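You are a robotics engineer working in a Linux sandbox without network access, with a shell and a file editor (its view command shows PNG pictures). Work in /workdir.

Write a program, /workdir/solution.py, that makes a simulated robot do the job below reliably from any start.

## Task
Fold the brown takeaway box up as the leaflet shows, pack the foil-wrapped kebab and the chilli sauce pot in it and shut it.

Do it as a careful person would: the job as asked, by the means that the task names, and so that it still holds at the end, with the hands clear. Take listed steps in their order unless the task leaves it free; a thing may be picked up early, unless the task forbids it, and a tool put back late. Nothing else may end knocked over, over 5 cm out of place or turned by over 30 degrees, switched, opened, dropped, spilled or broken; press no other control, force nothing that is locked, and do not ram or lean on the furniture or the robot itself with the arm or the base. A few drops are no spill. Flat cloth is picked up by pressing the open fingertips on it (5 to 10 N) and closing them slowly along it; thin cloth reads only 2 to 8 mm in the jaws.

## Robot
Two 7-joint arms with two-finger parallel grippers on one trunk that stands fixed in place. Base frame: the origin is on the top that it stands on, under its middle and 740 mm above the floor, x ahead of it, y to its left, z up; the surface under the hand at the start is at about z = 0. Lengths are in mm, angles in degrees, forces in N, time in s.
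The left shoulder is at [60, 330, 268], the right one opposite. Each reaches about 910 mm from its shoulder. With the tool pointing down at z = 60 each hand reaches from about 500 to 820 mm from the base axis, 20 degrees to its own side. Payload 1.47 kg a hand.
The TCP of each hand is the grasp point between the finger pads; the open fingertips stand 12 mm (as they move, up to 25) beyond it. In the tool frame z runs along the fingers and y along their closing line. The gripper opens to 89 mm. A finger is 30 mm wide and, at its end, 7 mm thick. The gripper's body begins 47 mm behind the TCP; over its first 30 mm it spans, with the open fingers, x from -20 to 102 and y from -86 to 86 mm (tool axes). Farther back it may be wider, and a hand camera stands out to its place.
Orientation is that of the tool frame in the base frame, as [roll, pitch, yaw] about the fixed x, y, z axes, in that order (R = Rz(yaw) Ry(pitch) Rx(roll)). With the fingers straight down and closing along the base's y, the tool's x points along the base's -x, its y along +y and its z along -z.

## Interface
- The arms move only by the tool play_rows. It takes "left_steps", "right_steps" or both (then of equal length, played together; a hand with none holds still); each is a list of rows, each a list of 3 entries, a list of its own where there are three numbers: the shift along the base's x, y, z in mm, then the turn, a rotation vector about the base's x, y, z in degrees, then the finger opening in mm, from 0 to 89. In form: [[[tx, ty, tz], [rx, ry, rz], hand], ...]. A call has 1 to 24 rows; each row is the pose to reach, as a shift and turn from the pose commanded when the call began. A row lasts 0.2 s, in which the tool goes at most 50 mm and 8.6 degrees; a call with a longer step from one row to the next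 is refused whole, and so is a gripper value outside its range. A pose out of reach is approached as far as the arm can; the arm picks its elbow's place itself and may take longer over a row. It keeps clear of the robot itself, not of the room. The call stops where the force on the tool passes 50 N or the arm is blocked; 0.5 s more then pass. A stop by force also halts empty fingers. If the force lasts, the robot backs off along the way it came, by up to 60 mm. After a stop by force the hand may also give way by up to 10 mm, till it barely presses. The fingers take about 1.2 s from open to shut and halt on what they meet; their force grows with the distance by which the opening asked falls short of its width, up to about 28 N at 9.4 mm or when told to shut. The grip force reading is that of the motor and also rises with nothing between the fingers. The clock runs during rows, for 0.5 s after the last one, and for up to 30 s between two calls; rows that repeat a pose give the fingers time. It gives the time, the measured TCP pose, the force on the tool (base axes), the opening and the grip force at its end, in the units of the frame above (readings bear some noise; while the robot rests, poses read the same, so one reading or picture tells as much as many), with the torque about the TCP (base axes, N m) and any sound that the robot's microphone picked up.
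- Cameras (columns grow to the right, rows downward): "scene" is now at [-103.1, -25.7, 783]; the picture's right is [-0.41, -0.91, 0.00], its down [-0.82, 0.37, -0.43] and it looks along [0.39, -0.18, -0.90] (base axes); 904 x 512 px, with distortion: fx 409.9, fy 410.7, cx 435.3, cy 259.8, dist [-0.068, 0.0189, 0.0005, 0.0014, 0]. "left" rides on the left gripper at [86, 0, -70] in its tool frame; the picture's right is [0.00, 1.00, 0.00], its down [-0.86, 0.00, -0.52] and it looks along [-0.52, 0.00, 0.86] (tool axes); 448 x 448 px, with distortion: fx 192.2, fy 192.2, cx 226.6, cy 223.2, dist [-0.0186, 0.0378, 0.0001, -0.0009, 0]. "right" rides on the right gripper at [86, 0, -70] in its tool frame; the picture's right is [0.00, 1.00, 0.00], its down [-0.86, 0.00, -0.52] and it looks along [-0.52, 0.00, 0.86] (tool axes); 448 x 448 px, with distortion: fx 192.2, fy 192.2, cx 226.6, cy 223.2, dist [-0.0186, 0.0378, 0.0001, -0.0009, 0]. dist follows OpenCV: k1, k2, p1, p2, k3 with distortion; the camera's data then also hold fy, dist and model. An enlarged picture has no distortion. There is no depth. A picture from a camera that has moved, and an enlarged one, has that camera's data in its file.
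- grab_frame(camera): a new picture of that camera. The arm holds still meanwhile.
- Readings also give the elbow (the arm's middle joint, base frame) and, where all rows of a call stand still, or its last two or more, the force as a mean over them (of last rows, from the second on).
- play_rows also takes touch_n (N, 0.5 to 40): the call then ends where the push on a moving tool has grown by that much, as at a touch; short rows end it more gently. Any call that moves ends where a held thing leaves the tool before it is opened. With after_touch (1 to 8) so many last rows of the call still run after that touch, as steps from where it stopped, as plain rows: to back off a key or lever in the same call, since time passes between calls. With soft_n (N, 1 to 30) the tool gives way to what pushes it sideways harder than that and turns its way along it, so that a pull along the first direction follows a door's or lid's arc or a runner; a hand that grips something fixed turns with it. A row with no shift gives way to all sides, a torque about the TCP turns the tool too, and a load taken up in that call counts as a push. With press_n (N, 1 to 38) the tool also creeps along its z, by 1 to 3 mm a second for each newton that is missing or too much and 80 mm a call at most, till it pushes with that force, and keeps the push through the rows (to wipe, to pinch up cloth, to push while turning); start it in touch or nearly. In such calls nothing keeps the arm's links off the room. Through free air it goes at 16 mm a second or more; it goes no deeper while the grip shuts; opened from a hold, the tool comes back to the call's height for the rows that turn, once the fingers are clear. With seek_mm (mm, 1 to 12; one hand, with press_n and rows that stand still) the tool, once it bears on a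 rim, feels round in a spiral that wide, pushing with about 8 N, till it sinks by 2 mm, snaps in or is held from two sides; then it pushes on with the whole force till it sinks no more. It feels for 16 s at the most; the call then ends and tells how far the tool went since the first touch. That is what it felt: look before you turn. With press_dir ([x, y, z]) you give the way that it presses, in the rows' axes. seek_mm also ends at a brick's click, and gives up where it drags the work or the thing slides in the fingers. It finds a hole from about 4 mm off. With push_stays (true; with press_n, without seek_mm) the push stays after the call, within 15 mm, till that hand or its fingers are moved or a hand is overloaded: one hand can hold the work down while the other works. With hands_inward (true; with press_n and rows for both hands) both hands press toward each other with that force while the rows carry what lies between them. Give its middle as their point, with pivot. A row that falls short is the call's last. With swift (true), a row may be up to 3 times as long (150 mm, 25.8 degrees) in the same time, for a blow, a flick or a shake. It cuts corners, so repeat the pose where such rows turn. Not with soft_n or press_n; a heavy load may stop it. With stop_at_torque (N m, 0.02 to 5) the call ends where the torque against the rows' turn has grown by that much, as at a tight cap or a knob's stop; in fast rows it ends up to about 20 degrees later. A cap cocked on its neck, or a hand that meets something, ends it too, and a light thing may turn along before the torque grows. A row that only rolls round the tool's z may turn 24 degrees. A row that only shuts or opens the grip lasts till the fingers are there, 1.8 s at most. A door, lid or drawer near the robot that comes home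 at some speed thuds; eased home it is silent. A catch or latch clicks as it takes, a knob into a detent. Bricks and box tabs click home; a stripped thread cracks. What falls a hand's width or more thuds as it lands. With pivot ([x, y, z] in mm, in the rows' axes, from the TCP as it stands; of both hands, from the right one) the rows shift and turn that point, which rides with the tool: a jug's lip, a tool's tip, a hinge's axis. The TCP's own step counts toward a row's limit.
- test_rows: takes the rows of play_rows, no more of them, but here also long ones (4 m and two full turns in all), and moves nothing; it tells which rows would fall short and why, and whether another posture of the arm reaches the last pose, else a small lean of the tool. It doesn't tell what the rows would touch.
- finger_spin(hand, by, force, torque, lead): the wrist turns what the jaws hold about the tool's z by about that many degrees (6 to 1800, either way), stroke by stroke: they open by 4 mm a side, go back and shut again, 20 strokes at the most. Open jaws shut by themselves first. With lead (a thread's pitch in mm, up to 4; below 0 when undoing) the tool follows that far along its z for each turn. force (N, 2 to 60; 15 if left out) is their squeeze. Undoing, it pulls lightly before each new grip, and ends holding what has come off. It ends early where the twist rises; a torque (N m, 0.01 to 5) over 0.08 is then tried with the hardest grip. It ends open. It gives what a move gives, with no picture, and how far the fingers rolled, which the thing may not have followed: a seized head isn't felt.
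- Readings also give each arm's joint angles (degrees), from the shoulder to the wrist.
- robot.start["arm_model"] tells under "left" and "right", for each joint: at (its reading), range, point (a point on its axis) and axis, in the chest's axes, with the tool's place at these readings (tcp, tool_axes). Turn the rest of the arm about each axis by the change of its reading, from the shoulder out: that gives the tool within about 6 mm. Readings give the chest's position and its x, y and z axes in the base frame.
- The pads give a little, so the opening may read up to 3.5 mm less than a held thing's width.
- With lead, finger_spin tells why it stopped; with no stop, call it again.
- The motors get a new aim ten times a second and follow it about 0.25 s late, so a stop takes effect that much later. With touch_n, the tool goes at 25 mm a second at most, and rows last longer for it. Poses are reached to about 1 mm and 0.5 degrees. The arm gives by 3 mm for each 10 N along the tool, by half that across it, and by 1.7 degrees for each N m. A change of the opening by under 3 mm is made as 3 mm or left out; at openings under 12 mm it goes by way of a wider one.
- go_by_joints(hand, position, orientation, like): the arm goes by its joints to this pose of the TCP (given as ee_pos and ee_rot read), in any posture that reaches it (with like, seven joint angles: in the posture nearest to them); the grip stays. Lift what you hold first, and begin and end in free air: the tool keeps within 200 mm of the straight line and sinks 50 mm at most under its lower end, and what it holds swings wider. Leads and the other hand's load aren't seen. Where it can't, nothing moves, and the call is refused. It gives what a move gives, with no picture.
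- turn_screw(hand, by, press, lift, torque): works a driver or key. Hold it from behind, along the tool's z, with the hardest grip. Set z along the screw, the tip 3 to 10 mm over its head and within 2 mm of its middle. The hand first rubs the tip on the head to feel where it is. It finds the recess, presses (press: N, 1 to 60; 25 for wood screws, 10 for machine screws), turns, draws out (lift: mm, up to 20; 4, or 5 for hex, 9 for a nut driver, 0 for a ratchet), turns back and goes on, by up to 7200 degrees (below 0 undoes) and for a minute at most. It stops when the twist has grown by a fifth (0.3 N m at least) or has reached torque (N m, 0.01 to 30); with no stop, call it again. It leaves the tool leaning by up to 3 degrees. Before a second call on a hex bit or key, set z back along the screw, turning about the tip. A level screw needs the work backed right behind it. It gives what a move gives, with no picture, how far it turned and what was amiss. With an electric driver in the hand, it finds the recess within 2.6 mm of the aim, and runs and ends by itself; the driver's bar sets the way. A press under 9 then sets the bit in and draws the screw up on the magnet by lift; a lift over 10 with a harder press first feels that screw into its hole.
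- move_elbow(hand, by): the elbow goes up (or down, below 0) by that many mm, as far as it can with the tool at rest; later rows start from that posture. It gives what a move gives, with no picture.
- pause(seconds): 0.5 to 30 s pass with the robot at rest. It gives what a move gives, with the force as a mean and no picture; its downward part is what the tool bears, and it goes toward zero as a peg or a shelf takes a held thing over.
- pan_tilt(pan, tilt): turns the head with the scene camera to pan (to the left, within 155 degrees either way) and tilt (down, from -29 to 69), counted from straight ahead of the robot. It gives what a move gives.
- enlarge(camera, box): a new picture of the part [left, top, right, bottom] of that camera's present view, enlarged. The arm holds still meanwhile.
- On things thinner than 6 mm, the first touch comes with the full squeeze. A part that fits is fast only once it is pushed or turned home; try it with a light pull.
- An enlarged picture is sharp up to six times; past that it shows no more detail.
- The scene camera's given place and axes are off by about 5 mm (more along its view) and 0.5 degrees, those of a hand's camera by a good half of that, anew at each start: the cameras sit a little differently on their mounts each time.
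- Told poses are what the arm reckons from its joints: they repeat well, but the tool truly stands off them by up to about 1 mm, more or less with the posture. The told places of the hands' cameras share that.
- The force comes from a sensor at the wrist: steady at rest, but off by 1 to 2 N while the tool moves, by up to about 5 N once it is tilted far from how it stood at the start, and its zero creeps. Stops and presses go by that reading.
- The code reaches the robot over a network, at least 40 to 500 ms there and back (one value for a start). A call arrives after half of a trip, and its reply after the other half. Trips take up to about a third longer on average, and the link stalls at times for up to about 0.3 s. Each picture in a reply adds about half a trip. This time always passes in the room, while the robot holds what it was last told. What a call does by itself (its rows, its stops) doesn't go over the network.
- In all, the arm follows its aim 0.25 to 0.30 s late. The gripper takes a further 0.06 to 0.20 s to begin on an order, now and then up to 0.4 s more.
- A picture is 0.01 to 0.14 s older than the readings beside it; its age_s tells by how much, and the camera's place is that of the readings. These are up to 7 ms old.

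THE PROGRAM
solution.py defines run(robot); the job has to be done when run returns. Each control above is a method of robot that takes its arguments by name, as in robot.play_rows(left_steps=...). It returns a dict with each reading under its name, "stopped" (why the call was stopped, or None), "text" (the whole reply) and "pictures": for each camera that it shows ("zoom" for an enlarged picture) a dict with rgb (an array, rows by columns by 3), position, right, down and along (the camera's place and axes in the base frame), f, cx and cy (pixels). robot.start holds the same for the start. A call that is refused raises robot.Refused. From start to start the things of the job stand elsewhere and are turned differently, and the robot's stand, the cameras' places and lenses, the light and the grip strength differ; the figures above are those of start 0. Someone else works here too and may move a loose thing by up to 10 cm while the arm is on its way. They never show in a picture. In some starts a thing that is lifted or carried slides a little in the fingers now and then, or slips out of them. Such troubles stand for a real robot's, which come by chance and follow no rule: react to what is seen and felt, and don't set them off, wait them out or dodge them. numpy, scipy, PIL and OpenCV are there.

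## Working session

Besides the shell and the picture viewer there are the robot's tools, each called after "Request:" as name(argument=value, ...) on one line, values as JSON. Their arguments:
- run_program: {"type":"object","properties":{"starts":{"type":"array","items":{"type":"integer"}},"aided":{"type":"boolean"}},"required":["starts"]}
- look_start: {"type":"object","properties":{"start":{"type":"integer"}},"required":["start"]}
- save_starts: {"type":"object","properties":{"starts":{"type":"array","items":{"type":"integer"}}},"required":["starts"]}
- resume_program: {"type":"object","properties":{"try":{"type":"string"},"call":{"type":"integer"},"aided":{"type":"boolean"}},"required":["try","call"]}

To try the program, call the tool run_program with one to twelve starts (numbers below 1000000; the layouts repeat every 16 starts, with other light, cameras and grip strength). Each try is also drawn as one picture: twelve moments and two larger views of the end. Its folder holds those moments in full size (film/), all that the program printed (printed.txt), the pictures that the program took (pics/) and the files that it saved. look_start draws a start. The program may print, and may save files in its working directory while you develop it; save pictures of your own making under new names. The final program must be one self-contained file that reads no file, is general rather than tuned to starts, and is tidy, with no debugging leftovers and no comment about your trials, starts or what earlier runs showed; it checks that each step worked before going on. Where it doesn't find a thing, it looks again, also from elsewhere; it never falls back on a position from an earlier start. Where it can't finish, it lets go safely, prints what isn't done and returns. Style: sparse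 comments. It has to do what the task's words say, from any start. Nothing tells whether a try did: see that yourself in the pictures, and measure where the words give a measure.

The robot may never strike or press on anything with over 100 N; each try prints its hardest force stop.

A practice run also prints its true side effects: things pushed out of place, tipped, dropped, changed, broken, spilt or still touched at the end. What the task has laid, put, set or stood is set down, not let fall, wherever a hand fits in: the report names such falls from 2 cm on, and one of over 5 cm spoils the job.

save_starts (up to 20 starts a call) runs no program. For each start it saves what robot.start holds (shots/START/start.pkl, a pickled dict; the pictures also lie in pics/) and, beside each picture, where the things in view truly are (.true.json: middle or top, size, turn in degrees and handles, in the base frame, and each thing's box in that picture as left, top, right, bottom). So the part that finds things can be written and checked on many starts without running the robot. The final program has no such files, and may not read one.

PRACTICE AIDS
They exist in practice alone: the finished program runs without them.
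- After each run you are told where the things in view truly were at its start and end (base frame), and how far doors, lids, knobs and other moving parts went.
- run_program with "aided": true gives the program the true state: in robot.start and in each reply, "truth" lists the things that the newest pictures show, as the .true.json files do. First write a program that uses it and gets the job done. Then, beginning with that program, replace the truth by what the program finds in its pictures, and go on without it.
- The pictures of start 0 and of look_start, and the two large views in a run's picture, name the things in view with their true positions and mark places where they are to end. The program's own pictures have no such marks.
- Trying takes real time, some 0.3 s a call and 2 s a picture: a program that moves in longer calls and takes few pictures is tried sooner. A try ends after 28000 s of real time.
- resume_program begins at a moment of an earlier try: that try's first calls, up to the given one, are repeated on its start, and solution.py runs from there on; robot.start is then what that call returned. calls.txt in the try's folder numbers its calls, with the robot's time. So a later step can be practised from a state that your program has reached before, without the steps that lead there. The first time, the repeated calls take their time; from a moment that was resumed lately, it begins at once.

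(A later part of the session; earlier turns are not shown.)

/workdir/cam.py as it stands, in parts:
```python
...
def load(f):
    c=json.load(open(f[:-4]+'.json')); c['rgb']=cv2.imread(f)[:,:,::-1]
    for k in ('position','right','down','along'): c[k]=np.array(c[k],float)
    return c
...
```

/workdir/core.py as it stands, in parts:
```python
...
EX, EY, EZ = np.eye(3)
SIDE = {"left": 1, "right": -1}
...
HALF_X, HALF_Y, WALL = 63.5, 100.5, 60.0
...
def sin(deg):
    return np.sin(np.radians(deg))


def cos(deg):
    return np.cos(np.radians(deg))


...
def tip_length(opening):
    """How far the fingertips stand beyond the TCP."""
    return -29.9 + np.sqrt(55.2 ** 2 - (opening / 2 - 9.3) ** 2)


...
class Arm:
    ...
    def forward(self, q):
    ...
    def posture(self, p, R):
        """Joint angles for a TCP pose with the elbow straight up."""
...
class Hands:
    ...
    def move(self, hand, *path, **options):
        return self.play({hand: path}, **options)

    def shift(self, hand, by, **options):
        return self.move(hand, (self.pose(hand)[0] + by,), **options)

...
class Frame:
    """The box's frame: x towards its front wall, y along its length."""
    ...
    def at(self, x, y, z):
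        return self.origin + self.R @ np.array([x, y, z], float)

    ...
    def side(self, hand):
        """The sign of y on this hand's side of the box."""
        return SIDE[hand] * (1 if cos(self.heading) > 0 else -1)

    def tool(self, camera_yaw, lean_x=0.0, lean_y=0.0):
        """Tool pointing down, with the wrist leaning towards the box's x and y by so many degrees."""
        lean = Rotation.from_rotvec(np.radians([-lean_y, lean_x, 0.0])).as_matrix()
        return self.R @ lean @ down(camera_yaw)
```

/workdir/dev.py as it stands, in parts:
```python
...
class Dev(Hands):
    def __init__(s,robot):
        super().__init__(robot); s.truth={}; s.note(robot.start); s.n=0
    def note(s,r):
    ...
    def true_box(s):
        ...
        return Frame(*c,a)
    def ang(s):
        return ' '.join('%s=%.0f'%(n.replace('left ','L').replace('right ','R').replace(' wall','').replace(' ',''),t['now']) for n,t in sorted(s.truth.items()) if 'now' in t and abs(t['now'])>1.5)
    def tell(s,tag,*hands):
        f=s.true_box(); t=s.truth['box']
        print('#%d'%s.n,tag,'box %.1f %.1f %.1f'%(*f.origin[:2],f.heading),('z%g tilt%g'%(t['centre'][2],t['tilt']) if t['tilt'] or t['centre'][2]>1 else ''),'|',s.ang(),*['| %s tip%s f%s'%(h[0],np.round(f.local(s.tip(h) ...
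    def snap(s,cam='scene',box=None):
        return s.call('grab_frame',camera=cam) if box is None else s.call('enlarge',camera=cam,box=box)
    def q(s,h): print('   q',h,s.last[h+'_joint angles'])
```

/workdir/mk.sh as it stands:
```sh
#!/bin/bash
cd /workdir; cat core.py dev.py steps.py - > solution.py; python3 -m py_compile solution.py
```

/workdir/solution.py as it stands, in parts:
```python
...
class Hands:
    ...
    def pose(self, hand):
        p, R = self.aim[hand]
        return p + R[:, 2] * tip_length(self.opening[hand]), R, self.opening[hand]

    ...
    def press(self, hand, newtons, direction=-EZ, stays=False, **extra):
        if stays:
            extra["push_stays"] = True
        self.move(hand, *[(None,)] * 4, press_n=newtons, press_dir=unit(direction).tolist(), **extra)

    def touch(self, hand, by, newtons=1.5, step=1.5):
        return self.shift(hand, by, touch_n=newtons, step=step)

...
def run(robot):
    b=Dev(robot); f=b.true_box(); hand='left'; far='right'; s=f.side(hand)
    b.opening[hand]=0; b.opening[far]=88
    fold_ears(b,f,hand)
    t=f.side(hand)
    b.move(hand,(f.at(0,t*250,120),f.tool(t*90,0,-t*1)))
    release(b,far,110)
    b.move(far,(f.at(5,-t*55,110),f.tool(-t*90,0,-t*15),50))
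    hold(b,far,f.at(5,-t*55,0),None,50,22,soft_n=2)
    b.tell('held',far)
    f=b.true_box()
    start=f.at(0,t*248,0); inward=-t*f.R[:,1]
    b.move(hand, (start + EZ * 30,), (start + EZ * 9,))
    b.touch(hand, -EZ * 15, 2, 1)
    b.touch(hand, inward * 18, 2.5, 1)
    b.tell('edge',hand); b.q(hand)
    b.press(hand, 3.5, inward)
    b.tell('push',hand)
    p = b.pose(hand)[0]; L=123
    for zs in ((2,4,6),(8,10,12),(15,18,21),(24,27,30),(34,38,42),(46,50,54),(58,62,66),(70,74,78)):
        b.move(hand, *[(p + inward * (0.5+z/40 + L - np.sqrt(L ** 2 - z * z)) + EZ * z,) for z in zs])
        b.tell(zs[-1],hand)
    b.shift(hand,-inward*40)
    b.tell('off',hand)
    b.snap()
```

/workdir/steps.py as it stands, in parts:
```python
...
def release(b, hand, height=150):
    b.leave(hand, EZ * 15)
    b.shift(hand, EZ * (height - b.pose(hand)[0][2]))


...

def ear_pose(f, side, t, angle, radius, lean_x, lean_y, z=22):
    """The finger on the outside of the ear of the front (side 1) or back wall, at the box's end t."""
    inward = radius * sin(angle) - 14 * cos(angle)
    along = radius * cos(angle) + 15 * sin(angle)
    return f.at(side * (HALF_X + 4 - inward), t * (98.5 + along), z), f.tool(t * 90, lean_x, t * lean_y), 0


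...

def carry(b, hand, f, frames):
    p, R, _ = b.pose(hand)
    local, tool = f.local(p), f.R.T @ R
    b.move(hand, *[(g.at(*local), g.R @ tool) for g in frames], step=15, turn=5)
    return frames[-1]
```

Request:
resume_program(try="025_start1", call=56, aided=true)

```text
start 1: the program crashed; ended at 157 s after 13 calls; force stops 0; side effects: tk box left front ear is still touched; tk box right inner is still touched; picture: runs/026_start1/film.png
truly, at the start (base frame, mm): brown takeaway box middle [207.0, 136.0, 1.0], turned 91.0 degrees; foil-wrapped kebab middle [280.0, -190.0, 15.0], turned 116.0 degrees; brown takeaway box inside top [203.0, 136.0, 2.0], turned 91.0 degrees; chilli sauce pot middle [213.0, 473.0, 14.0], turned -95.0 degrees; pickle pot middle [85.0, 490.0, 14.0], turned 90.0 degrees; brown takeaway box left front ear middle [302.0, 12.0, 1.0], turned to -0.0 degrees (shut 90.0, open 0.0); brown takeaway box front wall middle [300.0, 139.0, 1.0], turned to 0.0 degrees (shut 90.0, open 0.0); brown takeaway box left outer wall middle [210.0, 6.0, 1.0], turned to 0.0 degrees (shut 90.0, open 0.0); brown takeaway box left wall top middle [211.0, -27.0, 1.0], turned to 0.0 degrees (shut 90.0, open 0.0); garlic sauce pot middle [285.0, 490.0, 14.0], turned 90.0 degrees; brown takeaway box left inner wall middle [212.0, -59.0, 1.0], turned to 0.0 degrees (shut 90.0, open 0.0); brown takeaway box right front ear middle [295.0, 266.0, 1.0], turned to -0.0 degrees (shut 90.0, open 0.0); brown takeaway box right outer wall middle [203.0, 267.0, 1.0], turned to 0.0 degrees (shut 90.0, open 0.0); brown takeaway box left back ear middle [118.0, 7.0, 1.0], turned to 0.0 degrees (shut 90.0, open 0.0); brown takeaway box back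 wall middle [113.0, 134.0, 1.0], turned to -0.0 degrees (shut 90.0, open 0.0); brown takeaway box right wall top middle [203.0, 300.0, 1.0], turned to 0.0 degrees (shut 90.0, open 0.0)
truly, at the end (base frame, mm): brown takeaway box middle [293.0, 9.0, 1.0], turned -90.0 degrees; foil-wrapped kebab middle [292.0, -340.0, 15.0], turned -90.0 degrees; brown takeaway box inside top [297.0, 9.0, 2.0], turned -90.0 degrees; chilli sauce pot middle [213.0, 473.0, 14.0], turned -95.0 degrees; brown takeaway box right inner wall middle [294.0, -186.0, 1.0], turned to 0.2 degrees (shut 90.0, open 0.0); brown takeaway box left front ear middle [248.0, 92.0, 33.0], turned to 121.1 degrees (shut 90.0, open 0.0); brown takeaway box right wall top middle [294.0, -154.0, 1.0], turned to -0.2 degrees (shut 90.0, open 0.0); brown takeaway box left outer wall middle [292.0, 140.0, 1.0], turned to 0.0 degrees (shut 90.0, open 0.0); brown takeaway box left back ear middle [342.0, 115.0, 38.0], turned to 74.8 degrees (shut 90.0, open 0.0); brown takeaway box right outer wall middle [294.0, -122.0, 1.0], turned to -0.0 degrees (shut 90.0, open 0.0); brown takeaway box left wall top middle [292.0, 172.0, 1.0], turned to 0.0 degrees (shut 90.0, open 0.0); brown takeaway box front wall middle [224.0, 9.0, 30.0], turned to 80.0 degrees (shut 90.0, open 0.0); brown takeaway box right front ear middle [224.0, -118.0, 29.0], turned to -3.0 degrees (shut 90.0, open 0.0); brown takeaway box right back ear middle [369.0, -117.0, 27.0], turned to -1.0 degrees (shut 90.0, open 0.0); brown takeaway box left inner wall middle [292.0, 204.0, 1.0], turned to -0.0 degrees (shut 90.0, open 0.0); brown takeaway box back wall middle [368.0, 9.0, 29.0], turned to 66.8 degrees (shut 90.0, open 0.0)
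truly, parts that move: brown takeaway box left front ear turns from 90 (shut) to 0 (open) degrees: -0 at the start, -14.3 to 121.1 on the way, 121.1 at the end; brown takeaway box front wall turns from 90 (shut) to 0 (open) degrees: 0 at the start, 0 to 149.1 on the way, 80 at the end; brown takeaway box left outer wall turns from 90 (shut) to 0 (open) degrees: 0 at the start, 0 to 0.2 on the way, 0 at the end; brown takeaway box left wall top turns from 90 (shut) to 0 (open) degrees: 0 at the start, 0 to 0 on the way, 0 at the end; brown takeaway box left inner wall turns from 90 (shut) to 0 (open) degrees: 0 at the start, 0 to 0 on the way, -0 at the end; brown takeaway box right front ear turns from 90 (shut) to 0 (open) degrees: -0 at the start, -14.3 to -0 on the way, -3 at the end; brown takeaway box right outer wall turns from 90 (shut) to 0 (open) degrees: 0 at the start, -1.5 to 0.1 on the way, -0 at the end; brown takeaway box left back ear turns from 90 (shut) to 0 (open) degrees: 0 at the start, -9.8 to 138.8 on the way, 74.8 at the end
#3 45 box 292.7 9.0 -179.7  | Lbackear=39 Lfrontear=-3 Rfrontear=-3 | l tip[-47.1, -140.4, 21.6] f[-1.6, -0.6, 0.0]
#4 90 box 292.6 8.9 -179.8  | back=86 Lbackear=86 Lfrontear=-3 Rfrontear=-3 | l tip[-25.5, -113.7, 21.8] f[-1.2, -0.8, 0.3]
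#5 120 box 292.6 8.9 -179.8  | back=80 Lbackear=118 Lfrontear=-3 Rfrontear=-3 | l tip[-25.6, -91.1, 21.8] f[-0.8, -0.8, 0.4]
#6 145 box 292.6 8.9 -179.8  | back=73 Lbackear=139 Lfrontear=-3 Rfrontear=-3 | l tip[-33.1, -74.8, 21.5] f[-0.4, -0.8, 0.2]
#7 ear box 292.7 9.0 -179.7  | Lbackear=75 Lfrontear=-3 Rfrontear=-3 | l tip[-0.9, -150.2, 90.1] f[-0.5, -0.3, 0.3]
#9 30 box 292.6 9.1 -179.8  | front=90 Lbackear=75 Lfrontear=30 Rfrontear=-3 | l tip[55.5, -144.6, 10.7] f[0.4, -0.3, 0.2]
#10 60 box 292.6 9.1 -179.8  | front=89 Lbackear=75 Lfrontear=62 Rfrontear=-3 | l tip[33.3, -133.4, 10.9] f[-0.2, -0.7, 0.1]
#11 90 box 292.6 9.0 -179.8  | back=67 front=87 Lbackear=75 Lfrontear=92 Rfrontear=-3 | l tip[20.3, -113.4, 10.3] f[-0.1, -0.7, 0.4]
#12 120 box 292.6 9.0 -179.8  | back=67 front=82 Lbackear=75 Lfrontear=119 Rfrontear=-3 | l tip[18.3, -90.9, 10.5] f[-0.6, -0.3, 0.0]
   [13] left hand out of reach, approached as far as the arm can: row 1 (row 1: joint 6, 7 at its end (1 is at the shoulder); short by 5.0 mm and 5.0 degrees)
Traceback (most recent call last):
  File "solution.py", line 430, in run
    fold_ears(b,f,hand)
    ~~~~~~~~~^^^^^^^^^^
  File "solution.py", line 415, in fold_ears
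    b.move(hand, *[front(a) for a in th], step=10)
    ~~~~~~^^^^^^^^^^^^^^^^^^^^^^^^^^^^^^^^^^^^^^^^
  File "solution.py", line 190, in move
    return self.play({hand: path}, **options)
           ~~~~~~~~~^^^^^^^^^^^^^^^^^^^^^^^^^
  File "solution.py", line 185, in play
    raise Failed("the arm stopped: " + (stopped or reply["text"].split("out of reach")[1][:160]))
<run_path>.Failed: the arm stopped: , approached as far as the arm can: row 1 (row 1: joint 6, 7 at its end (1 is at the shoulder); short by 5.0 mm and 5.0 degrees)
right_ee_pos: [295.5, -196.6, 1
```

```bash
cd /workdir && grep -n "joint angles\|joints" runs/026_start1/printed.txt | head -4 | cut -c1-250; tail -22 runs/026_start1/printed.txt | cut -c1-250
```

```text
#10 60 box 292.6 9.1 -179.8  | front=89 Lbackear=75 Lfrontear=62 Rfrontear=-3 | l tip[33.3, -133.4, 10.9] f[-0.2, -0.7, 0.1]
#11 90 box 292.6 9.0 -179.8  | back=67 front=87 Lbackear=75 Lfrontear=92 Rfrontear=-3 | l tip[20.3, -113.4, 10.3] f[-0.1, -0.7, 0.4]
#12 120 box 292.6 9.0 -179.8  | back=67 front=82 Lbackear=75 Lfrontear=119 Rfrontear=-3 | l tip[18.3, -90.9, 10.5] f[-0.6, -0.3, 0.0]
   [13] left hand out of reach, approached as far as the arm can: row 1 (row 1: joint 6, 7 at its end (1 is at the shoulder); short by 5.0 mm and 5.0 degrees)
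Traceback (most recent call last):
  File "solution.py", line 430, in run
    fold_ears(b,f,hand)
    ~~~~~~~~~^^^^^^^^^^
  File "solution.py", line 415, in fold_ears
    b.move(hand, *[front(a) for a in th], step=10)
    ~~~~~~^^^^^^^^^^^^^^^^^^^^^^^^^^^^^^^^^^^^^^^^
  File "solution.py", line 190, in move
    return self.play({hand: path}, **options)
           ~~~~~~~~~^^^^^^^^^^^^^^^^^^^^^^^^^
  File "solution.py", line 185, in play
    raise Failed("the arm stopped: " + (stopped or reply["text"].split("out of reach")[1][:160]))
<run_path>.Failed: the arm stopped: , approached as far as the arm can: row 1 (row 1: joint 6, 7 at its end (1 is at the shoulder); short by 5.0 mm and 5.0 degrees)
right_ee_pos: [295.5, -196.6, 1
```

View /workdir/runs/026_start1/film.png

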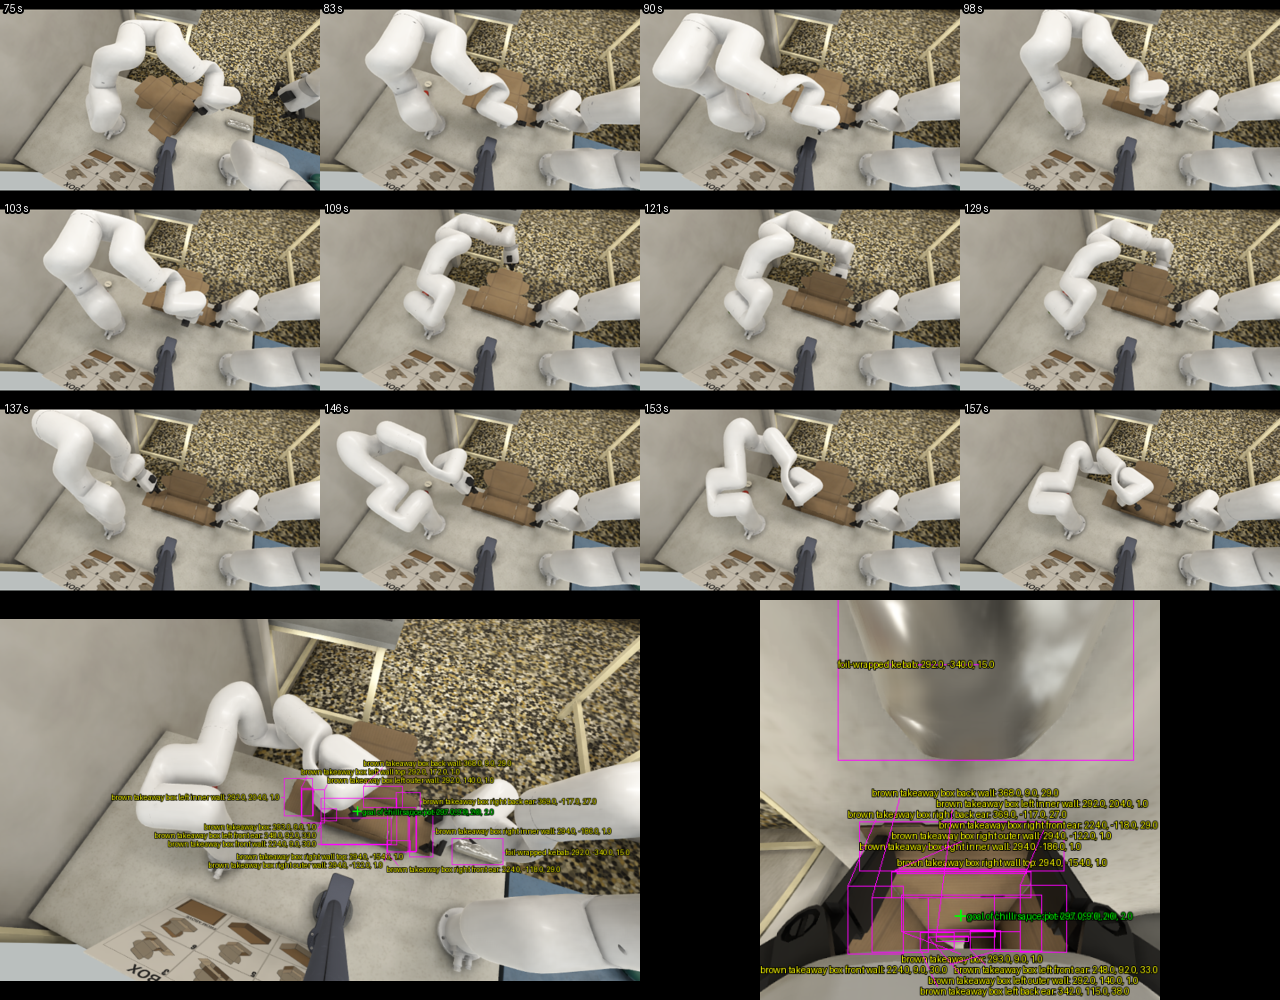

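```bash
cd /workdir && cat > kin.py <<'EOF'
import pickle,numpy as np
exec(open('/workdir/core.py').read())
S=pickle.load(open('/workdir/shots/1/start.pkl','rb'))
ARM={h:Arm(S['arm_model'][h],np.array(S['chest position'])) for h in SIDE}
def Q(h,tip,R,op=0):
    p=tip-R[:,2]*tip_length(op); q=ARM[h].posture(p,R); e=np.linalg.norm(ARM[h].forward(q)[0]-p)
    return np.round(q).astype(int).tolist(),('MISS %.0f'%e if e>1 else '')
EOF
python3 - <<'EOF'
exec(open('kin.py').read())
for bx,by in ((295,0),(250,0),(295,100)):
    f=Frame(bx,by,180); t=-1; print('box',bx,by)
    for name,P,cam,lx,ly in (('ear0 40',(-82,148,15),t*90,0,40),('ear0 25',(-82,148,15),t*90,0,25),('ear60 25',(-33,136,15),t*90,0,25),('ear90 20',(-25,113,15),t*90,5,20),('ear145',(-33,75,15),t*90,12,10),
        ('flap edge',(0,248,0),t*90,0,0),('flap hold14',(0,203,0),t*90,0,14),('flap hold0',(0,210,0),t*90,0,0),('roll0 25',(0,130,95),0,0,25),('roll0 15',(0,130,95),0,0,15),('roll90 25',(0,80,50),0,0,25),('fear',(80,140,11),180,0,0),('sheet45',(0,200,75),t*90,0,0),('sheet45',(0,200,75),t*90,0,15)):
        print('  %-12s'%name,*Q('left',f.at(P[0],t*P[1],P[2]),f.tool(cam,lx,t*ly)))
EOF
```

```text
box 295 0
  ear0 40      [12, 6, 0, 152, 76, 41, 33] 
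  ear0 25      [22, 2, 0, 154, 60, 27, 57] 
  ear60 25     [30, -4, 0, 161, 67, 24, 57] 
  ear90 20     [43, -4, 0, 163, 70, 12, 65] 
  ear145       [41, 0, 0, 163, -14, 1, 145] 
  flap edge    [19, -14, 0, 173, 0, 20, 109] 
  flap hold14  [27, -11, 0, 172, 45, 18, 74] 
  flap hold0   [27, -11, 0, 171, 0, 20, 117] 
  roll0 25     [29, -30, 0, 169, 40, 35, 178] 
  roll0 15     [34, -29, 0, 166, 21, 36, -163] 
  roll90 25    [43, -13, 0, 164, 59, 21, 168] 
  fear         [51, -18, 0, 174, 0, 24, 51] 
  sheet45      [29, -28, 0, 167, 0, 42, 119] 
  sheet45      [20, -33, 0, 172, 23, 38, 92] 
box 250 0
  ear0 40      [14, 0, 0, 161, 80, 39, 31] 
  ear0 25      [27, -4, 0, 162, 65, 25, 56] 
  ear60 25     [36, -11, 0, 169, 72, 21, 58] 
  ear90 20     [52, -10, 0, 169, 77, 9, 66] 
  ear145       [43, -5, 0, 168, -31, 2, 164] 
  flap edge    [23, -25, 0, 182, 0, 23, 113] 
  flap hold14  [32, -21, 0, 181, 44, 17, 81] 
  flap hold0   [32, -20, 0, 178, 0, 21, 122] 
  roll0 25     [34, -43, 0, 177, 35, 37, -173] 
  roll0 15     [39, -40, 0, 173, 19, 39, -155] 
  roll90 25    [51, -20, 0, 171, 61, 18, 175] 
  fear         [60, -25, 0, 179, 0, 26, 60] 
  sheet45      [34, -40, 0, 173, 0, 46, 124] 
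  sheet45      [23, -48, 0, 180, 20, 44, 99] 
box 295 100
  ear0 40      [-9, 6, 0, 152, 60, 48, 30] 
  ear0 25      [3, -1, 0, 156, 50, 34, 48] 
  ear60 25     [7, -9, 0, 166, 53, 32, 49] 
  ear90 20     [21, -13, 0, 171, 59, 20, 55] 
  ear145       [37, -10, 0, 173, 34, 1, 94] 
  flap edge    [-4, -17, 0, 176, 0, 21, 86] 
  flap hold14  [0, -15, 0, 174, 35, 25, 58] 
  flap hold0   [5, -17, 0, 176, 0, 21, 95] 
  roll0 25     [3, -38, 0, 171, 33, 50, 160] 
  roll0 15     [12, -39, 0, 171, 20, 47, 178] 
  roll90 25    [20, -24, 0, 172, 48, 32, 159] 
  fear         [30, -41, 0, 187, 0, 34, 30] 
  sheet45      [7, -38, 0, 172, 0, 45, 97] 
  sheet45      [-5, -36, 0, 172, 21, 47, 70] 
```

```bash
cd /workdir
python3 - <<'EOF'
exec(open('kin.py').read())
for bx,by in ((345,-80),(345,80),(295,-80)):
    f=Frame(bx,by,180); t=-1; print('box',bx,by)
    for name,P,cam,lx,ly in (('ear0 25',(-82,148,15),t*90,0,25),('ear60 25',(-33,136,15),t*90,0,25),('ear90 20',(-25,113,15),t*90,0,20),('ear145',(-33,75,15),t*90,0,10),('ear145',(-33,75,15),t*90,8,0),
        ('flap edge',(0,248,0),180,0,0),('roll0 25',(40,130,95),180,0,25),('roll90 25',(40,80,50),180,0,25),('roll135 10',(40,85,28),180,0,10),('fear',(80,140,11),180,0,0),('sheet45',(0,200,75),180,0,0),('sheet45',(0,200,75),180,0,15)):
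        print('  %-12s'%name,*Q('left',f.at(P[0],t*P[1],P[2]),f.tool(cam,lx,t*ly)))
    print('  holder      ',*Q('right',f.at(63,60,35),f.tool(90)),*Q('right',f.at(63,60,35),f.tool(90,0,10)))
EOF
```

```text
box 345 -80
  ear0 25      [30, 13, 0, 140, 58, 25, 67] 
  ear60 25     [37, 8, 0, 146, 65, 22, 66] 
  ear90 20     [42, 9, 0, 145, 52, 19, 83] 
  ear145       [45, 14, 0, 137, 19, 23, 118] 
  ear145       [48, 15, 0, 136, -14, 25, 151] 
  flap edge    [30, 0, 0, 158, 0, 22, 30] 
  roll0 25     [43, -17, 0, 160, 44, 26, 5] 
  roll90 25    [53, -1, 0, 153, 61, 17, -5] 
  roll135 10   [52, 4, 0, 149, 18, 20, 35] 
  fear         [53, 0, 0, 156, 0, 25, 53] 
  sheet45      [36, -9, 0, 151, 0, 39, 36] 
  sheet45      [31, -14, 0, 158, 26, 31, 10] 
  holder       [41, -14, 0, 164, 0, 30, 131]  [38, -18, 0, 170, 20, 23, 110] 
box 345 80
  ear0 25      [5, 7, 0, 147, 49, 34, 52] 
  ear60 25     [9, 0, 0, 156, 53, 31, 51] 
  ear90 20     [18, -2, 0, 158, 48, 26, 63] 
  ear145       [27, 1, 0, 154, 25, 22, 94] 
  ear145       [29, 0, 0, 157, -14, 16, 132] 
  flap edge    [0, -7, 0, 166, 0, 20, 0] 
  roll0 25     [8, -34, 0, 170, 35, 46, -17] 
  roll90 25    [24, -20, 0, 169, 51, 30, -20] 
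  roll135 10   [31, -14, 0, 168, 23, 23, 11] 
  fear         [28, -21, 0, 176, 0, 25, 28] 
  sheet45      [10, -23, 0, 163, 0, 40, 10] 
  sheet45      [0, -23, 0, 163, 23, 42, -17] 
  holder       [58, 7, 0, 140, 0, 33, 148]  [57, 4, 0, 148, 16, 21, 132] 
box 295 -80
  ear0 25      [35, 7, 0, 148, 65, 22, 65] 
  ear60 25     [43, 3, 0, 154, 73, 19, 64] 
  ear90 20     [49, 4, 0, 152, 59, 15, 83] 
  ear145       [51, 10, 0, 144, 19, 19, 123] 
  ear145       [53, 10, 0, 142, -16, 24, 157] 
  flap edge    [35, -7, 0, 166, 0, 20, 35] 
  roll0 25     [51, -26, 0, 168, 42, 24, 14] 
  roll90 25    [61, -6, 0, 159, 66, 13, -2] 
  roll135 10   [59, -1, 0, 155, 17, 18, 42] 
  fear         [60, -5, 0, 161, 0, 24, 60] 
  sheet45      [42, -17, 0, 158, 0, 39, 42] 
  sheet45      [36, -23, 0, 166, 24, 30, 16] 
  holder       [48, -22, 0, 171, 0, 31, 138]  [45, -28, 0, 177, 17, 24, 120] 
```

```bash
cd /workdir && python3 - <<'EOF'
s=open('steps.py').read()
old=s[s.index("def ear_pose("):s.index("def carry(")]
new='''def take_front(b, f, hand):
    t = f.side(hand)
    R = f.tool(t * 90)
    b.move(hand, (f.at(68, t * 62, 100), R, 50), (f.at(68, t * 62, 36),))
    b.move(hand, (f.at(HALF_X, t * 62, 36), None, 20), (None, None, 0), *[(None,)] * 4, step=5)
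    b.tell('took', hand)
    assert b.last[hand + '_grip_width'] > 0.3


def drop_front(b, f, hand):
    b.move(hand, (None, None, 40), (None,), (None,))
    b.shift(hand, EZ * 70)


def around_ear(f, side, t, angle, radius, z):
    """The fingertip on the outside of the ear of the front (side 1) or back wall, at the box's end t."""
    inward = radius * sin(angle) - 15 * cos(angle)
    along = radius * cos(angle) + 15 * sin(angle)
    return f.at(side * (HALF_X + 2 - inward), t * (98.5 + along), z)


def fold_ears(b, f, hand):
    t = f.side(hand)

    def back(angle, radius=46, z=16):
        return around_ear(f, -1, t, angle, radius, z), f.tool(t * 90, max(0, angle - 80) * 0.15, t * np.interp(angle, (60, 145), (27, 10))), 0

    def front(angle, radius=44, z=14):
        return around_ear(f, 1, t, angle, radius, z), f.tool(180 + t * np.clip(angle, 0, 130)), 0

    b.move(hand, (f.at(0, t * 215, 110), back(0)[1], 0), (f.at(-90, t * 205, 40),), back(-15))
    b.q(hand)
    for th in ((0, 15, 30, 45), (60, 75, 90), (105, 120), (135, 145)):
        b.move(hand, *[back(a) for a in th], step=10)
        b.tell(th[-1], hand)
    b.move(hand, back(120), back(95), (f.at(0, t * 140, 30),), (f.at(20, t * 140, 85), f.tool(t * 90)), step=15)
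    b.tell('ear', hand); b.q(hand)
    b.move(hand, front(-15, 44, 85), front(-15))
    for th in ((0, 15, 30, 45, 60), (75, 90), (105, 120), (135, 145)):
        b.move(hand, *[front(a) for a in th], step=10)
        b.tell(th[-1], hand)
    b.move(hand, front(120), front(95), front(65), front(60, 60, 90), step=15)
    b.tell('ear', hand); b.q(hand)


'''
s=s.replace(old,new)
open('steps.py','w').write(s)
EOF
./mk.sh <<'EOF'
def run(robot):
    b=Dev(robot); f=b.true_box(); L='left'; R='right'
    b.opening[L]=0; b.opening[R]=88
    b.move(L,(f.at(-130,-20,60),),(f.at(-140,-230,120),),(f.at(0,-200,120),f.tool(-90)))
    b.q(L)
    take_front(b,f,L)
    release(b,R,110)
    f=carry(b,L,b.true_box(),[Frame(345,70,180)])
    b.tell('moved',L)
    fold_ears(b,f,R)
    f=carry(b,L,f,[Frame(345,20,180)])
    take_front(b,f,R)
    drop_front(b,f,L)
    b.shift(L,np.array([40,60,0.]))
    f=carry(b,R,f,[Frame(345,-30,180)])
    fold_ears(b,f,L)
    b.tell('end',R)
    b.snap()
EOF
```

```text
(no output)
```

Request:
resume_program(try="025_start1", call=56, aided=true)

```text
start 1: the program ran to its end; ended at 215 s after 41 calls; force stops 0; side effects: tk box front is still touched; picture: runs/027_start1/film.png
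truly, at the start (base frame, mm): brown takeaway box middle [207.0, 136.0, 1.0], turned 91.0 degrees; foil-wrapped kebab middle [280.0, -190.0, 15.0], turned 116.0 degrees; brown takeaway box inside top [203.0, 136.0, 2.0], turned 91.0 degrees; chilli sauce pot middle [213.0, 473.0, 14.0], turned -95.0 degrees; pickle pot middle [85.0, 490.0, 14.0], turned 90.0 degrees; brown takeaway box left front ear middle [302.0, 12.0, 1.0], turned to -0.0 degrees (shut 90.0, open 0.0); brown takeaway box front wall middle [300.0, 139.0, 1.0], turned to 0.0 degrees (shut 90.0, open 0.0); brown takeaway box left outer wall middle [210.0, 6.0, 1.0], turned to 0.0 degrees (shut 90.0, open 0.0); brown takeaway box left wall top middle [211.0, -27.0, 1.0], turned to 0.0 degrees (shut 90.0, open 0.0); garlic sauce pot middle [285.0, 490.0, 14.0], turned 90.0 degrees; brown takeaway box left inner wall middle [212.0, -59.0, 1.0], turned to 0.0 degrees (shut 90.0, open 0.0); brown takeaway box right front ear middle [295.0, 266.0, 1.0], turned to -0.0 degrees (shut 90.0, open 0.0); brown takeaway box right outer wall middle [203.0, 267.0, 1.0], turned to 0.0 degrees (shut 90.0, open 0.0); brown takeaway box left back ear middle [118.0, 7.0, 1.0], turned to 0.0 degrees (shut 90.0, open 0.0); brown takeaway box back wall middle [113.0, 134.0, 1.0], turned to -0.0 degrees (shut 90.0, open 0.0); brown takeaway box right wall top middle [203.0, 300.0, 1.0], turned to 0.0 degrees (shut 90.0, open 0.0)
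truly, at the end (base frame, mm): brown takeaway box middle [346.0, -30.0, 1.0], turned -90.0 degrees; foil-wrapped kebab middle [292.0, -340.0, 15.0], turned -90.0 degrees; brown takeaway box inside top [350.0, -30.0, 2.0], turned -90.0 degrees; chilli sauce pot middle [213.0, 473.0, 14.0], turned -95.0 degrees; brown takeaway box right front ear middle [309.0, -135.0, 30.0], turned to 76.8 degrees (shut 90.0, open 0.0); brown takeaway box front wall middle [282.0, -30.0, 31.0], turned to 89.9 degrees (shut 90.0, open 0.0); brown takeaway box left front ear middle [310.0, 74.0, 30.0], turned to 77.7 degrees (shut 90.0, open 0.0); brown takeaway box left back ear middle [393.0, 77.0, 36.0], turned to 71.0 degrees (shut 90.0, open 0.0); brown takeaway box right outer wall middle [345.0, -161.0, 1.0], turned to 0.1 degrees (shut 90.0, open 0.0); brown takeaway box left outer wall middle [346.0, 101.0, 1.0], turned to 0.0 degrees (shut 90.0, open 0.0); brown takeaway box left wall top middle [346.0, 133.0, 1.0], turned to -0.0 degrees (shut 90.0, open 0.0); brown takeaway box right back ear middle [392.0, -138.0, 36.0], turned to 71.8 degrees (shut 90.0, open 0.0); brown takeaway box left lid wing middle [447.0, 84.0, 120.0], turned to 0.1 degrees (shut 90.0, open 0.0); brown takeaway box left inner wall middle [346.0, 165.0, 1.0], turned to -0.0 degrees (shut 90.0, open 0.0); brown takeaway box right wall top middle [345.0, -194.0, 1.0], turned to -0.1 degrees (shut 90.0, open 0.0); brown takeaway box back wall middle [418.0, -31.0, 30.0], turned to 72.2 degrees (shut 90.0, open 0.0)
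truly, parts that move: brown takeaway box left front ear turns from 90 (shut) to 0 (open) degrees: -0 at the start, -3 to 153.3 on the way, 77.7 at the end; brown takeaway box front wall turns from 90 (shut) to 0 (open) degrees: 0 at the start, 0 to 90 on the way, 89.9 at the end; brown takeaway box left outer wall turns from 90 (shut) to 0 (open) degrees: 0 at the start, 0 to 0.1 on the way, 0 at the end; brown takeaway box left wall top turns from 90 (shut) to 0 (open) degrees: 0 at the start, 0 to 0 on the way, -0 at the end; brown takeaway box left inner wall turns from 90 (shut) to 0 (open) degrees: 0 at the start, 0 to 0 on the way, -0 at the end; brown takeaway box right front ear turns from 90 (shut) to 0 (open) degrees: -0 at the start, -3 to 151.4 on the way, 76.8 at the end; brown takeaway box right outer wall turns from 90 (shut) to 0 (open) degrees: 0 at the start, 0 to 0.1 on the way, 0.1 at the end; brown takeaway box left back ear turns from 90 (shut) to 0 (open) degrees: 0 at the start, -1 to 140.3 on the way, 71 at the end
17 90 box 344.8 70.0 -180.0  | back=72 front=89 Lfrontear=-3 Rbackear=72 Rfrontear=91 | r tip[21.4, 113.9, 14.4] f[0.0, 0.9, 0.2]
#18 120 box 344.8 70.0 -180.0  | back=72 front=89 Lfrontear=-3 Rbackear=72 Rfrontear=122 | r tip[19.2, 89.8, 13.7] f[-0.5, 0.6, 0.2]
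#19 145 box 344.6 69.8 -180.2  | back=72 front=89 Lfrontear=-3 Rbackear=72 Rfrontear=151 | r tip[27.2, 71.1, 13.8] f[-0.2, 0.8, 0.0]
#20 ear box 344.8 69.8 -180.0  | back=72 front=89 Lfrontear=-3 Rbackear=72 Rfrontear=77 | r tip[21.1, 141.3, 89.4] f[0.0, 0.3, -0.1]
   q right [32.8, -8.8, 11.6, 147.0, 3.0, 41.7, -17.9]
#24 took box 344.8 20.0 -180.0  | back=72 front=89 Lfrontear=-3 Rbackear=72 Rfrontear=77 | r tip[63.4, 62.0, 36.3] f[1.6, 1.1, -0.1]
   q left [19.1, 11.8, 3.8, 141.1, 58.5, 28.4, 60.4]
#30 45 box 345.2 -30.0 -180.0  | back=85 front=90 Lbackear=43 Lfrontear=-3 Rbackear=72 Rfrontear=77 | l tip[-44.1, -141.9, 16.0] f[-1.2, -0.5, -0.1]
#31 90 box 345.6 -30.4 -180.3  | back=84 front=90 Lbackear=89 Lfrontear=-3 Rbackear=72 Rfrontear=77 | l tip[-18.9, -114.3, 15.9] f[-0.7, -0.7, 0.1]
#32 120 box 345.6 -30.6 -180.3  | back=80 front=90 Lbackear=119 Lfrontear=-3 Rbackear=72 Rfrontear=77 | l tip[-17.7, -89.9, 16.2] f[0.0, -0.6, 0.3]
#33 145 box 345.6 -30.6 -180.3  | back=75 front=90 Lbackear=140 Lfrontear=-3 Rbackear=72 Rfrontear=77 | l tip[-26.4, -71.2, 16.5] f[0.4, -0.2, 0.5]
#34 ear box 345.6 -30.4 -180.3  | back=72 front=90 Lbackear=71 Lfrontear=-3 Rbackear=72 Rfrontear=77 | l tip[20.8, -140.7, 84.8] f[-0.3, -0.0, 0.1]
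   q left [14.8, -14.5, 25.5, 152.5, 9.7, 40.5, 122.2]
#36 60 box 345.8 -30.8 -180.5  | back=72 front=90 Lbackear=71 Lfrontear=58 Rbackear=72 Rfrontear=77 | l tip[36.6, -134.2, 13.6] f[0.2, -0.4, 0.3]
#37 90 box 345.6 -30.6 -180.3  | back=72 front=90 Lbackear=71 Lfrontear=90 Rbackear=72 Rfrontear=77 | l tip[22.8, -114.8, 14.2] f[0.1, -0.4, 0.4]
#38 120 box 345.4 -30.4 -180.3  | back=72 front=90 Lbackear=71 Lfrontear=122 Rbackear=72 Rfrontear=77 | l tip[21.0, -90.6, 13.8] f[-0.4, -0.6, 0.3]
#39 145 box 345.4 -30.4 -180.3  | back=72 front=90 Lbackear=71 Lfrontear=153 Rbackear=72 Rfrontear=77 | l tip[28.8, -71.7, 14.0] f[-0.6, -0.6, 0.4]
#40 ear box 345.6 -30.4 -180.3  | back=72 front=90 Lbackear=71 Lfrontear=78 Rbackear=72 Rfrontear=77 | l tip[21.9, -142.3, 90.4] f[-0.2, -0.0, 0.0]
   q left [31.1, -14.0, 8.5, 151.9, 3.3, 42.1, -23.1]
#40 end box 345.6 -30.4 -180.3  | back=72 front=90 Lbackear=71 Lfrontear=78 Rbackear=72 Rfrontear=77 | r tip[63.5, 61.9, 36.2] f[0.4, 0.3, 0.3]
```

```bash
cd /workdir && tail -3 runs/027_start1/calls.txt && ./mk.sh <<'EOF'
def run(robot):
    b=Dev(robot); f=b.true_box(); hand='left'; far='right'
    b.opening[hand]=0; b.opening[far]=0
    t=f.side(hand)
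    start=f.at(0,t*240,0); inward=-t*f.R[:,1]
    b.move(hand, (start + EZ * 80,f.tool(180,0,-t*1)), (start + EZ * 9,))
    b.touch(hand, -EZ * 15, 2, 1)
    b.tell('table',hand)
    b.touch(hand, inward * 18, 2.5, 1)
    b.tell('edge',hand,far); b.q(hand)
    b.press(hand, 3.5, inward)
    b.tell('push',hand,far)
    p = b.pose(hand)[0]; L=123
    for zs in ((2,4,6),(8,10,12),(15,18,21),(24,27,30),(34,38,42),(46,50,54),(58,62,66),(70,74,78)):
        b.move(hand, *[(p + inward * (0.5+z/40 + L - np.sqrt(L ** 2 - z * z)) + EZ * z,) for z in zs])
        b.tell(zs[-1],hand)
    b.shift(hand,-inward*40)
    b.tell('off',hand)
EOF
sed -i "s/def ang(s):/def ang(s,skip=()):/; s/if 'now' in t and abs(t\['now'\])>1.5)/if 'now' in t and abs(t['now'])>1.5 and not any(k in n for k in s.skip))/; s/s.note(robot.start); s.n=0/s.note(robot.start); s.n=0; s.skip=()/" dev.py; r=$(sed -n '/^def run(robot)/,$p' solution.py | sed "s/    t=f.side(hand)/    t=f.side(hand); b.skip=('right','ear')/"); echo "$r" | ./mk.sh
```

```text
95 211.2 s play_rows
96 215.0 s play_rows
97 215.1 s grab_frame
```

Request:
resume_program(try="027_start1", call=97, aided=true)

```text
start 1: the program ran to its end; ended at 236 s after 13 calls; force stops 0; side effects: tk box front is still touched; picture: runs/028_start1/film.png
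truly, at the start (base frame, mm): brown takeaway box middle [207.0, 136.0, 1.0], turned 91.0 degrees; foil-wrapped kebab middle [280.0, -190.0, 15.0], turned 116.0 degrees; brown takeaway box inside top [203.0, 136.0, 2.0], turned 91.0 degrees; chilli sauce pot middle [213.0, 473.0, 14.0], turned -95.0 degrees; pickle pot middle [85.0, 490.0, 14.0], turned 90.0 degrees; brown takeaway box left front ear middle [302.0, 12.0, 1.0], turned to -0.0 degrees (shut 90.0, open 0.0); brown takeaway box front wall middle [300.0, 139.0, 1.0], turned to 0.0 degrees (shut 90.0, open 0.0); brown takeaway box left outer wall middle [210.0, 6.0, 1.0], turned to 0.0 degrees (shut 90.0, open 0.0); brown takeaway box left wall top middle [211.0, -27.0, 1.0], turned to 0.0 degrees (shut 90.0, open 0.0); garlic sauce pot middle [285.0, 490.0, 14.0], turned 90.0 degrees; brown takeaway box left inner wall middle [212.0, -59.0, 1.0], turned to 0.0 degrees (shut 90.0, open 0.0); brown takeaway box right front ear middle [295.0, 266.0, 1.0], turned to -0.0 degrees (shut 90.0, open 0.0); brown takeaway box right outer wall middle [203.0, 267.0, 1.0], turned to 0.0 degrees (shut 90.0, open 0.0); brown takeaway box left back ear middle [118.0, 7.0, 1.0], turned to 0.0 degrees (shut 90.0, open 0.0); brown takeaway box back wall middle [113.0, 134.0, 1.0], turned to -0.0 degrees (shut 90.0, open 0.0); brown takeaway box right wall top middle [203.0, 300.0, 1.0], turned to 0.0 degrees (shut 90.0, open 0.0)
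truly, at the end (base frame, mm): brown takeaway box middle [346.0, -30.0, 1.0], turned -90.0 degrees; foil-wrapped kebab middle [292.0, -340.0, 15.0], turned -90.0 degrees; brown takeaway box inside top [350.0, -30.0, 2.0], turned -90.0 degrees; chilli sauce pot middle [213.0, 473.0, 14.0], turned -95.0 degrees; brown takeaway box right front ear middle [309.0, -135.0, 30.0], turned to 76.8 degrees (shut 90.0, open 0.0); brown takeaway box front wall middle [282.0, -30.0, 31.0], turned to 89.8 degrees (shut 90.0, open 0.0); brown takeaway box left inner wall middle [346.0, 165.0, 1.0], turned to -0.5 degrees (shut 90.0, open 0.0); brown takeaway box right outer wall middle [345.0, -161.0, 1.0], turned to 0.1 degrees (shut 90.0, open 0.0); brown takeaway box right back ear middle [392.0, -138.0, 36.0], turned to 71.8 degrees (shut 90.0, open 0.0); brown takeaway box left wall top middle [346.0, 133.0, 1.0], turned to -0.4 degrees (shut 90.0, open 0.0); brown takeaway box right wall top middle [345.0, -194.0, 1.0], turned to -0.1 degrees (shut 90.0, open 0.0); brown takeaway box left outer wall middle [346.0, 101.0, 1.0], turned to 0.4 degrees (shut 90.0, open 0.0); brown takeaway box back wall middle [418.0, -31.0, 30.0], turned to 72.0 degrees (shut 90.0, open 0.0); brown takeaway box left back ear middle [393.0, 77.0, 36.0], turned to 70.9 degrees (shut 90.0, open 0.0); brown takeaway box left front ear middle [310.0, 74.0, 30.0], turned to 77.7 degrees (shut 90.0, open 0.0); brown takeaway box right inner wall middle [345.0, -226.0, 1.0], turned to 0.1 degrees (shut 90.0, open 0.0)
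truly, parts that move: brown takeaway box left front ear turns from 90 (shut) to 0 (open) degrees: -0 at the start, -3 to 153.3 on the way, 77.7 at the end; brown takeaway box front wall turns from 90 (shut) to 0 (open) degrees: 0 at the start, 0 to 90 on the way, 89.8 at the end; brown takeaway box left outer wall turns from 90 (shut) to 0 (open) degrees: 0 at the start, 0 to 9.6 on the way, 0.4 at the end; brown takeaway box left wall top turns from 90 (shut) to 0 (open) degrees: 0 at the start, -0.4 to 10.7 on the way, -0.4 at the end; brown takeaway box left inner wall turns from 90 (shut) to 0 (open) degrees: 0 at the start, -0.5 to 10.3 on the way, -0.5 at the end; brown takeaway box right front ear turns from 90 (shut) to 0 (open) degrees: -0 at the start, -3 to 151.4 on the way, 76.8 at the end; brown takeaway box right outer wall turns from 90 (shut) to 0 (open) degrees: 0 at the start, 0 to 0.1 on the way, 0.1 at the end; brown takeaway box left back ear turns from 90 (shut) to 0 (open) degrees: 0 at the start, -1 to 140.3 on the way, 70.9 at the end
#2 table box 345.6 -30.4 -180.3  | back=72 front=90 | l tip[-0.2, -239.4, -0.4] f[-0.3, 0.1, 0.6]
#3 edge box 345.6 -30.4 -180.3  | back=72 front=90 | l tip[0.2, -233.2, -0.6] f[-0.2, 0.1, 0.3] | r tip[63.5, 62.0, 35.8] f[0.2, 0.0, 0.2]
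   q left [14.2, -1.8, 10.0, 160.5, -0.8, 21.6, 24.6]
#4 push box 345.6 -31.2 -180.3  | back=72 front=90 | l tip[-0.3, -230.5, -0.5] f[-0.5, -3.2, 1.1] | r tip[63.7, 62.0, 36.0] f[0.6, 2.5, 0.6]
#5 6 box 345.4 -31.4 -180.3  | back=72 front=90 Linner=2 Lwalltop=2 | l tip[-0.5, -230.0, 5.3] f[-0.9, -3.9, 0.6]
#6 12 box 345.4 -31.4 -180.3  | back=72 front=90 Linner=3 Louter=2 Lwalltop=3 | l tip[-0.3, -229.7, 11.2] f[-0.6, -2.8, 0.3]
#7 21 box 345.4 -31.2 -180.3  | back=72 front=90 Linner=5 Louter=5 Lwalltop=6 | l tip[-0.2, -227.5, 20.9] f[-0.5, -2.7, 0.4]
#8 30 box 345.6 -31.0 -180.2  | back=72 front=90 Linner=8 Louter=6 Lwalltop=8 | l tip[-0.8, -224.7, 29.8] f[-0.5, -2.7, 0.7]
#9 42 box 345.6 -30.8 -180.3  | back=72 front=90 Linner=10 Louter=10 Lwalltop=11 | l tip[0.0, -220.4, 41.7] f[-0.5, -1.4, 0.3]
#10 54 box 345.6 -30.0 -180.2  | back=72 front=90 | l tip[-0.6, -213.7, 53.5] f[-0.3, -0.1, 0.4]
#11 66 box 345.6 -30.4 -180.3  | back=72 front=90 | l tip[-0.3, -207.3, 65.4] f[-0.3, -0.3, 0.4]
#12 78 box 345.6 -30.4 -180.3  | back=72 front=90 | l tip[-0.4, -198.5, 77.3] f[-0.2, -0.1, 0.2]
#13 off box 345.6 -30.4 -180.3  | back=72 front=90 | l tip[0.0, -238.5, 78.0] f[-0.2, -0.2, 0.3]
```

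```bash
cd /workdir && python3 - <<'EOF'
s=open('steps.py').read()
new='''def roll_side(b, f, hand):
    t = f.side(hand)

    def inner_finger(x, y, z, lean, opening):
        return f.at(x, t * (y + opening / 2 * cos(lean)), z - opening / 2 * sin(lean)), f.tool(180, 0, t * lean), opening

    def under(angle, radius=123.0, lean=28):
        x = np.interp(angle, (25, 70), (-25, 35))
        y, z = 101 + radius * cos(angle), 1 + radius * sin(angle)
        return inner_finger(x, y + 13 * cos(lean) - 20 * sin(lean), z - 13 * sin(lean) - 20 * cos(lean), lean, 0)

    def over(angle, lean=25, radius=42):
        gap = 1 + max(0, 8.5 * cos(angle + lean))
        y, z = 99 - radius * sin(angle) + gap * cos(angle), 62 + radius * cos(angle) + gap * sin(angle)
        return inner_finger(35, y, z, lean, (102.5 - y) / cos(lean) if angle >= 90 else 50)

    start = under(0, 140)
    b.move(hand, (start[0] + EZ * 110, start[1], 0), start)
    b.q(hand)
    for th in ((0, 5, 10, 15), (20, 25, 30, 35, 40), (45, 50, 55, 60), (65, 70, 75), (80, 85, 90)):
        b.move(hand, *[under(a, 121) for a in th], step=12)
        b.tell(th[-1], hand)
    b.q(hand)
    for th in ((0, 10, 20), (35, 50), (65, 80), (90,), (100, 110), (120, 130), (140, 150), (160,)):
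        b.move(hand, *[over(a, np.interp(a, (90, 160), (25, 0))) for a in th], step=8)
        b.tell('roll %d' % th[-1], hand)
    b.move(hand, (f.at(35, t * 98.5, 22), None, 0), *[(None,)] * 4, step=30)
    b.tell('shut', hand); print(b.last[hand + '_grip_width'], b.last[hand + '_finger_force'])
    b.move(hand, (None, None, 40), (None,), (None,))
    b.tell('open', hand)
    b.shift(hand, EZ * 80)
    b.tell('up', hand)


def carry('''
s=s.replace("def carry(",new)
open('steps.py','w').write(s)
EOF
./mk.sh <<'EOF'
def run(robot):
    b=Dev(robot); f=b.true_box(); hand='left'; far='right'
    b.opening[hand]=0; b.opening[far]=0; b.skip=('right',)
    t=f.side(hand)
    f=carry(b,far,f,[Frame(345,-30,180+15*t)])
    roll_side(b,f,hand)
    b.snap('left')
EOF
```

```text
(no output)
```

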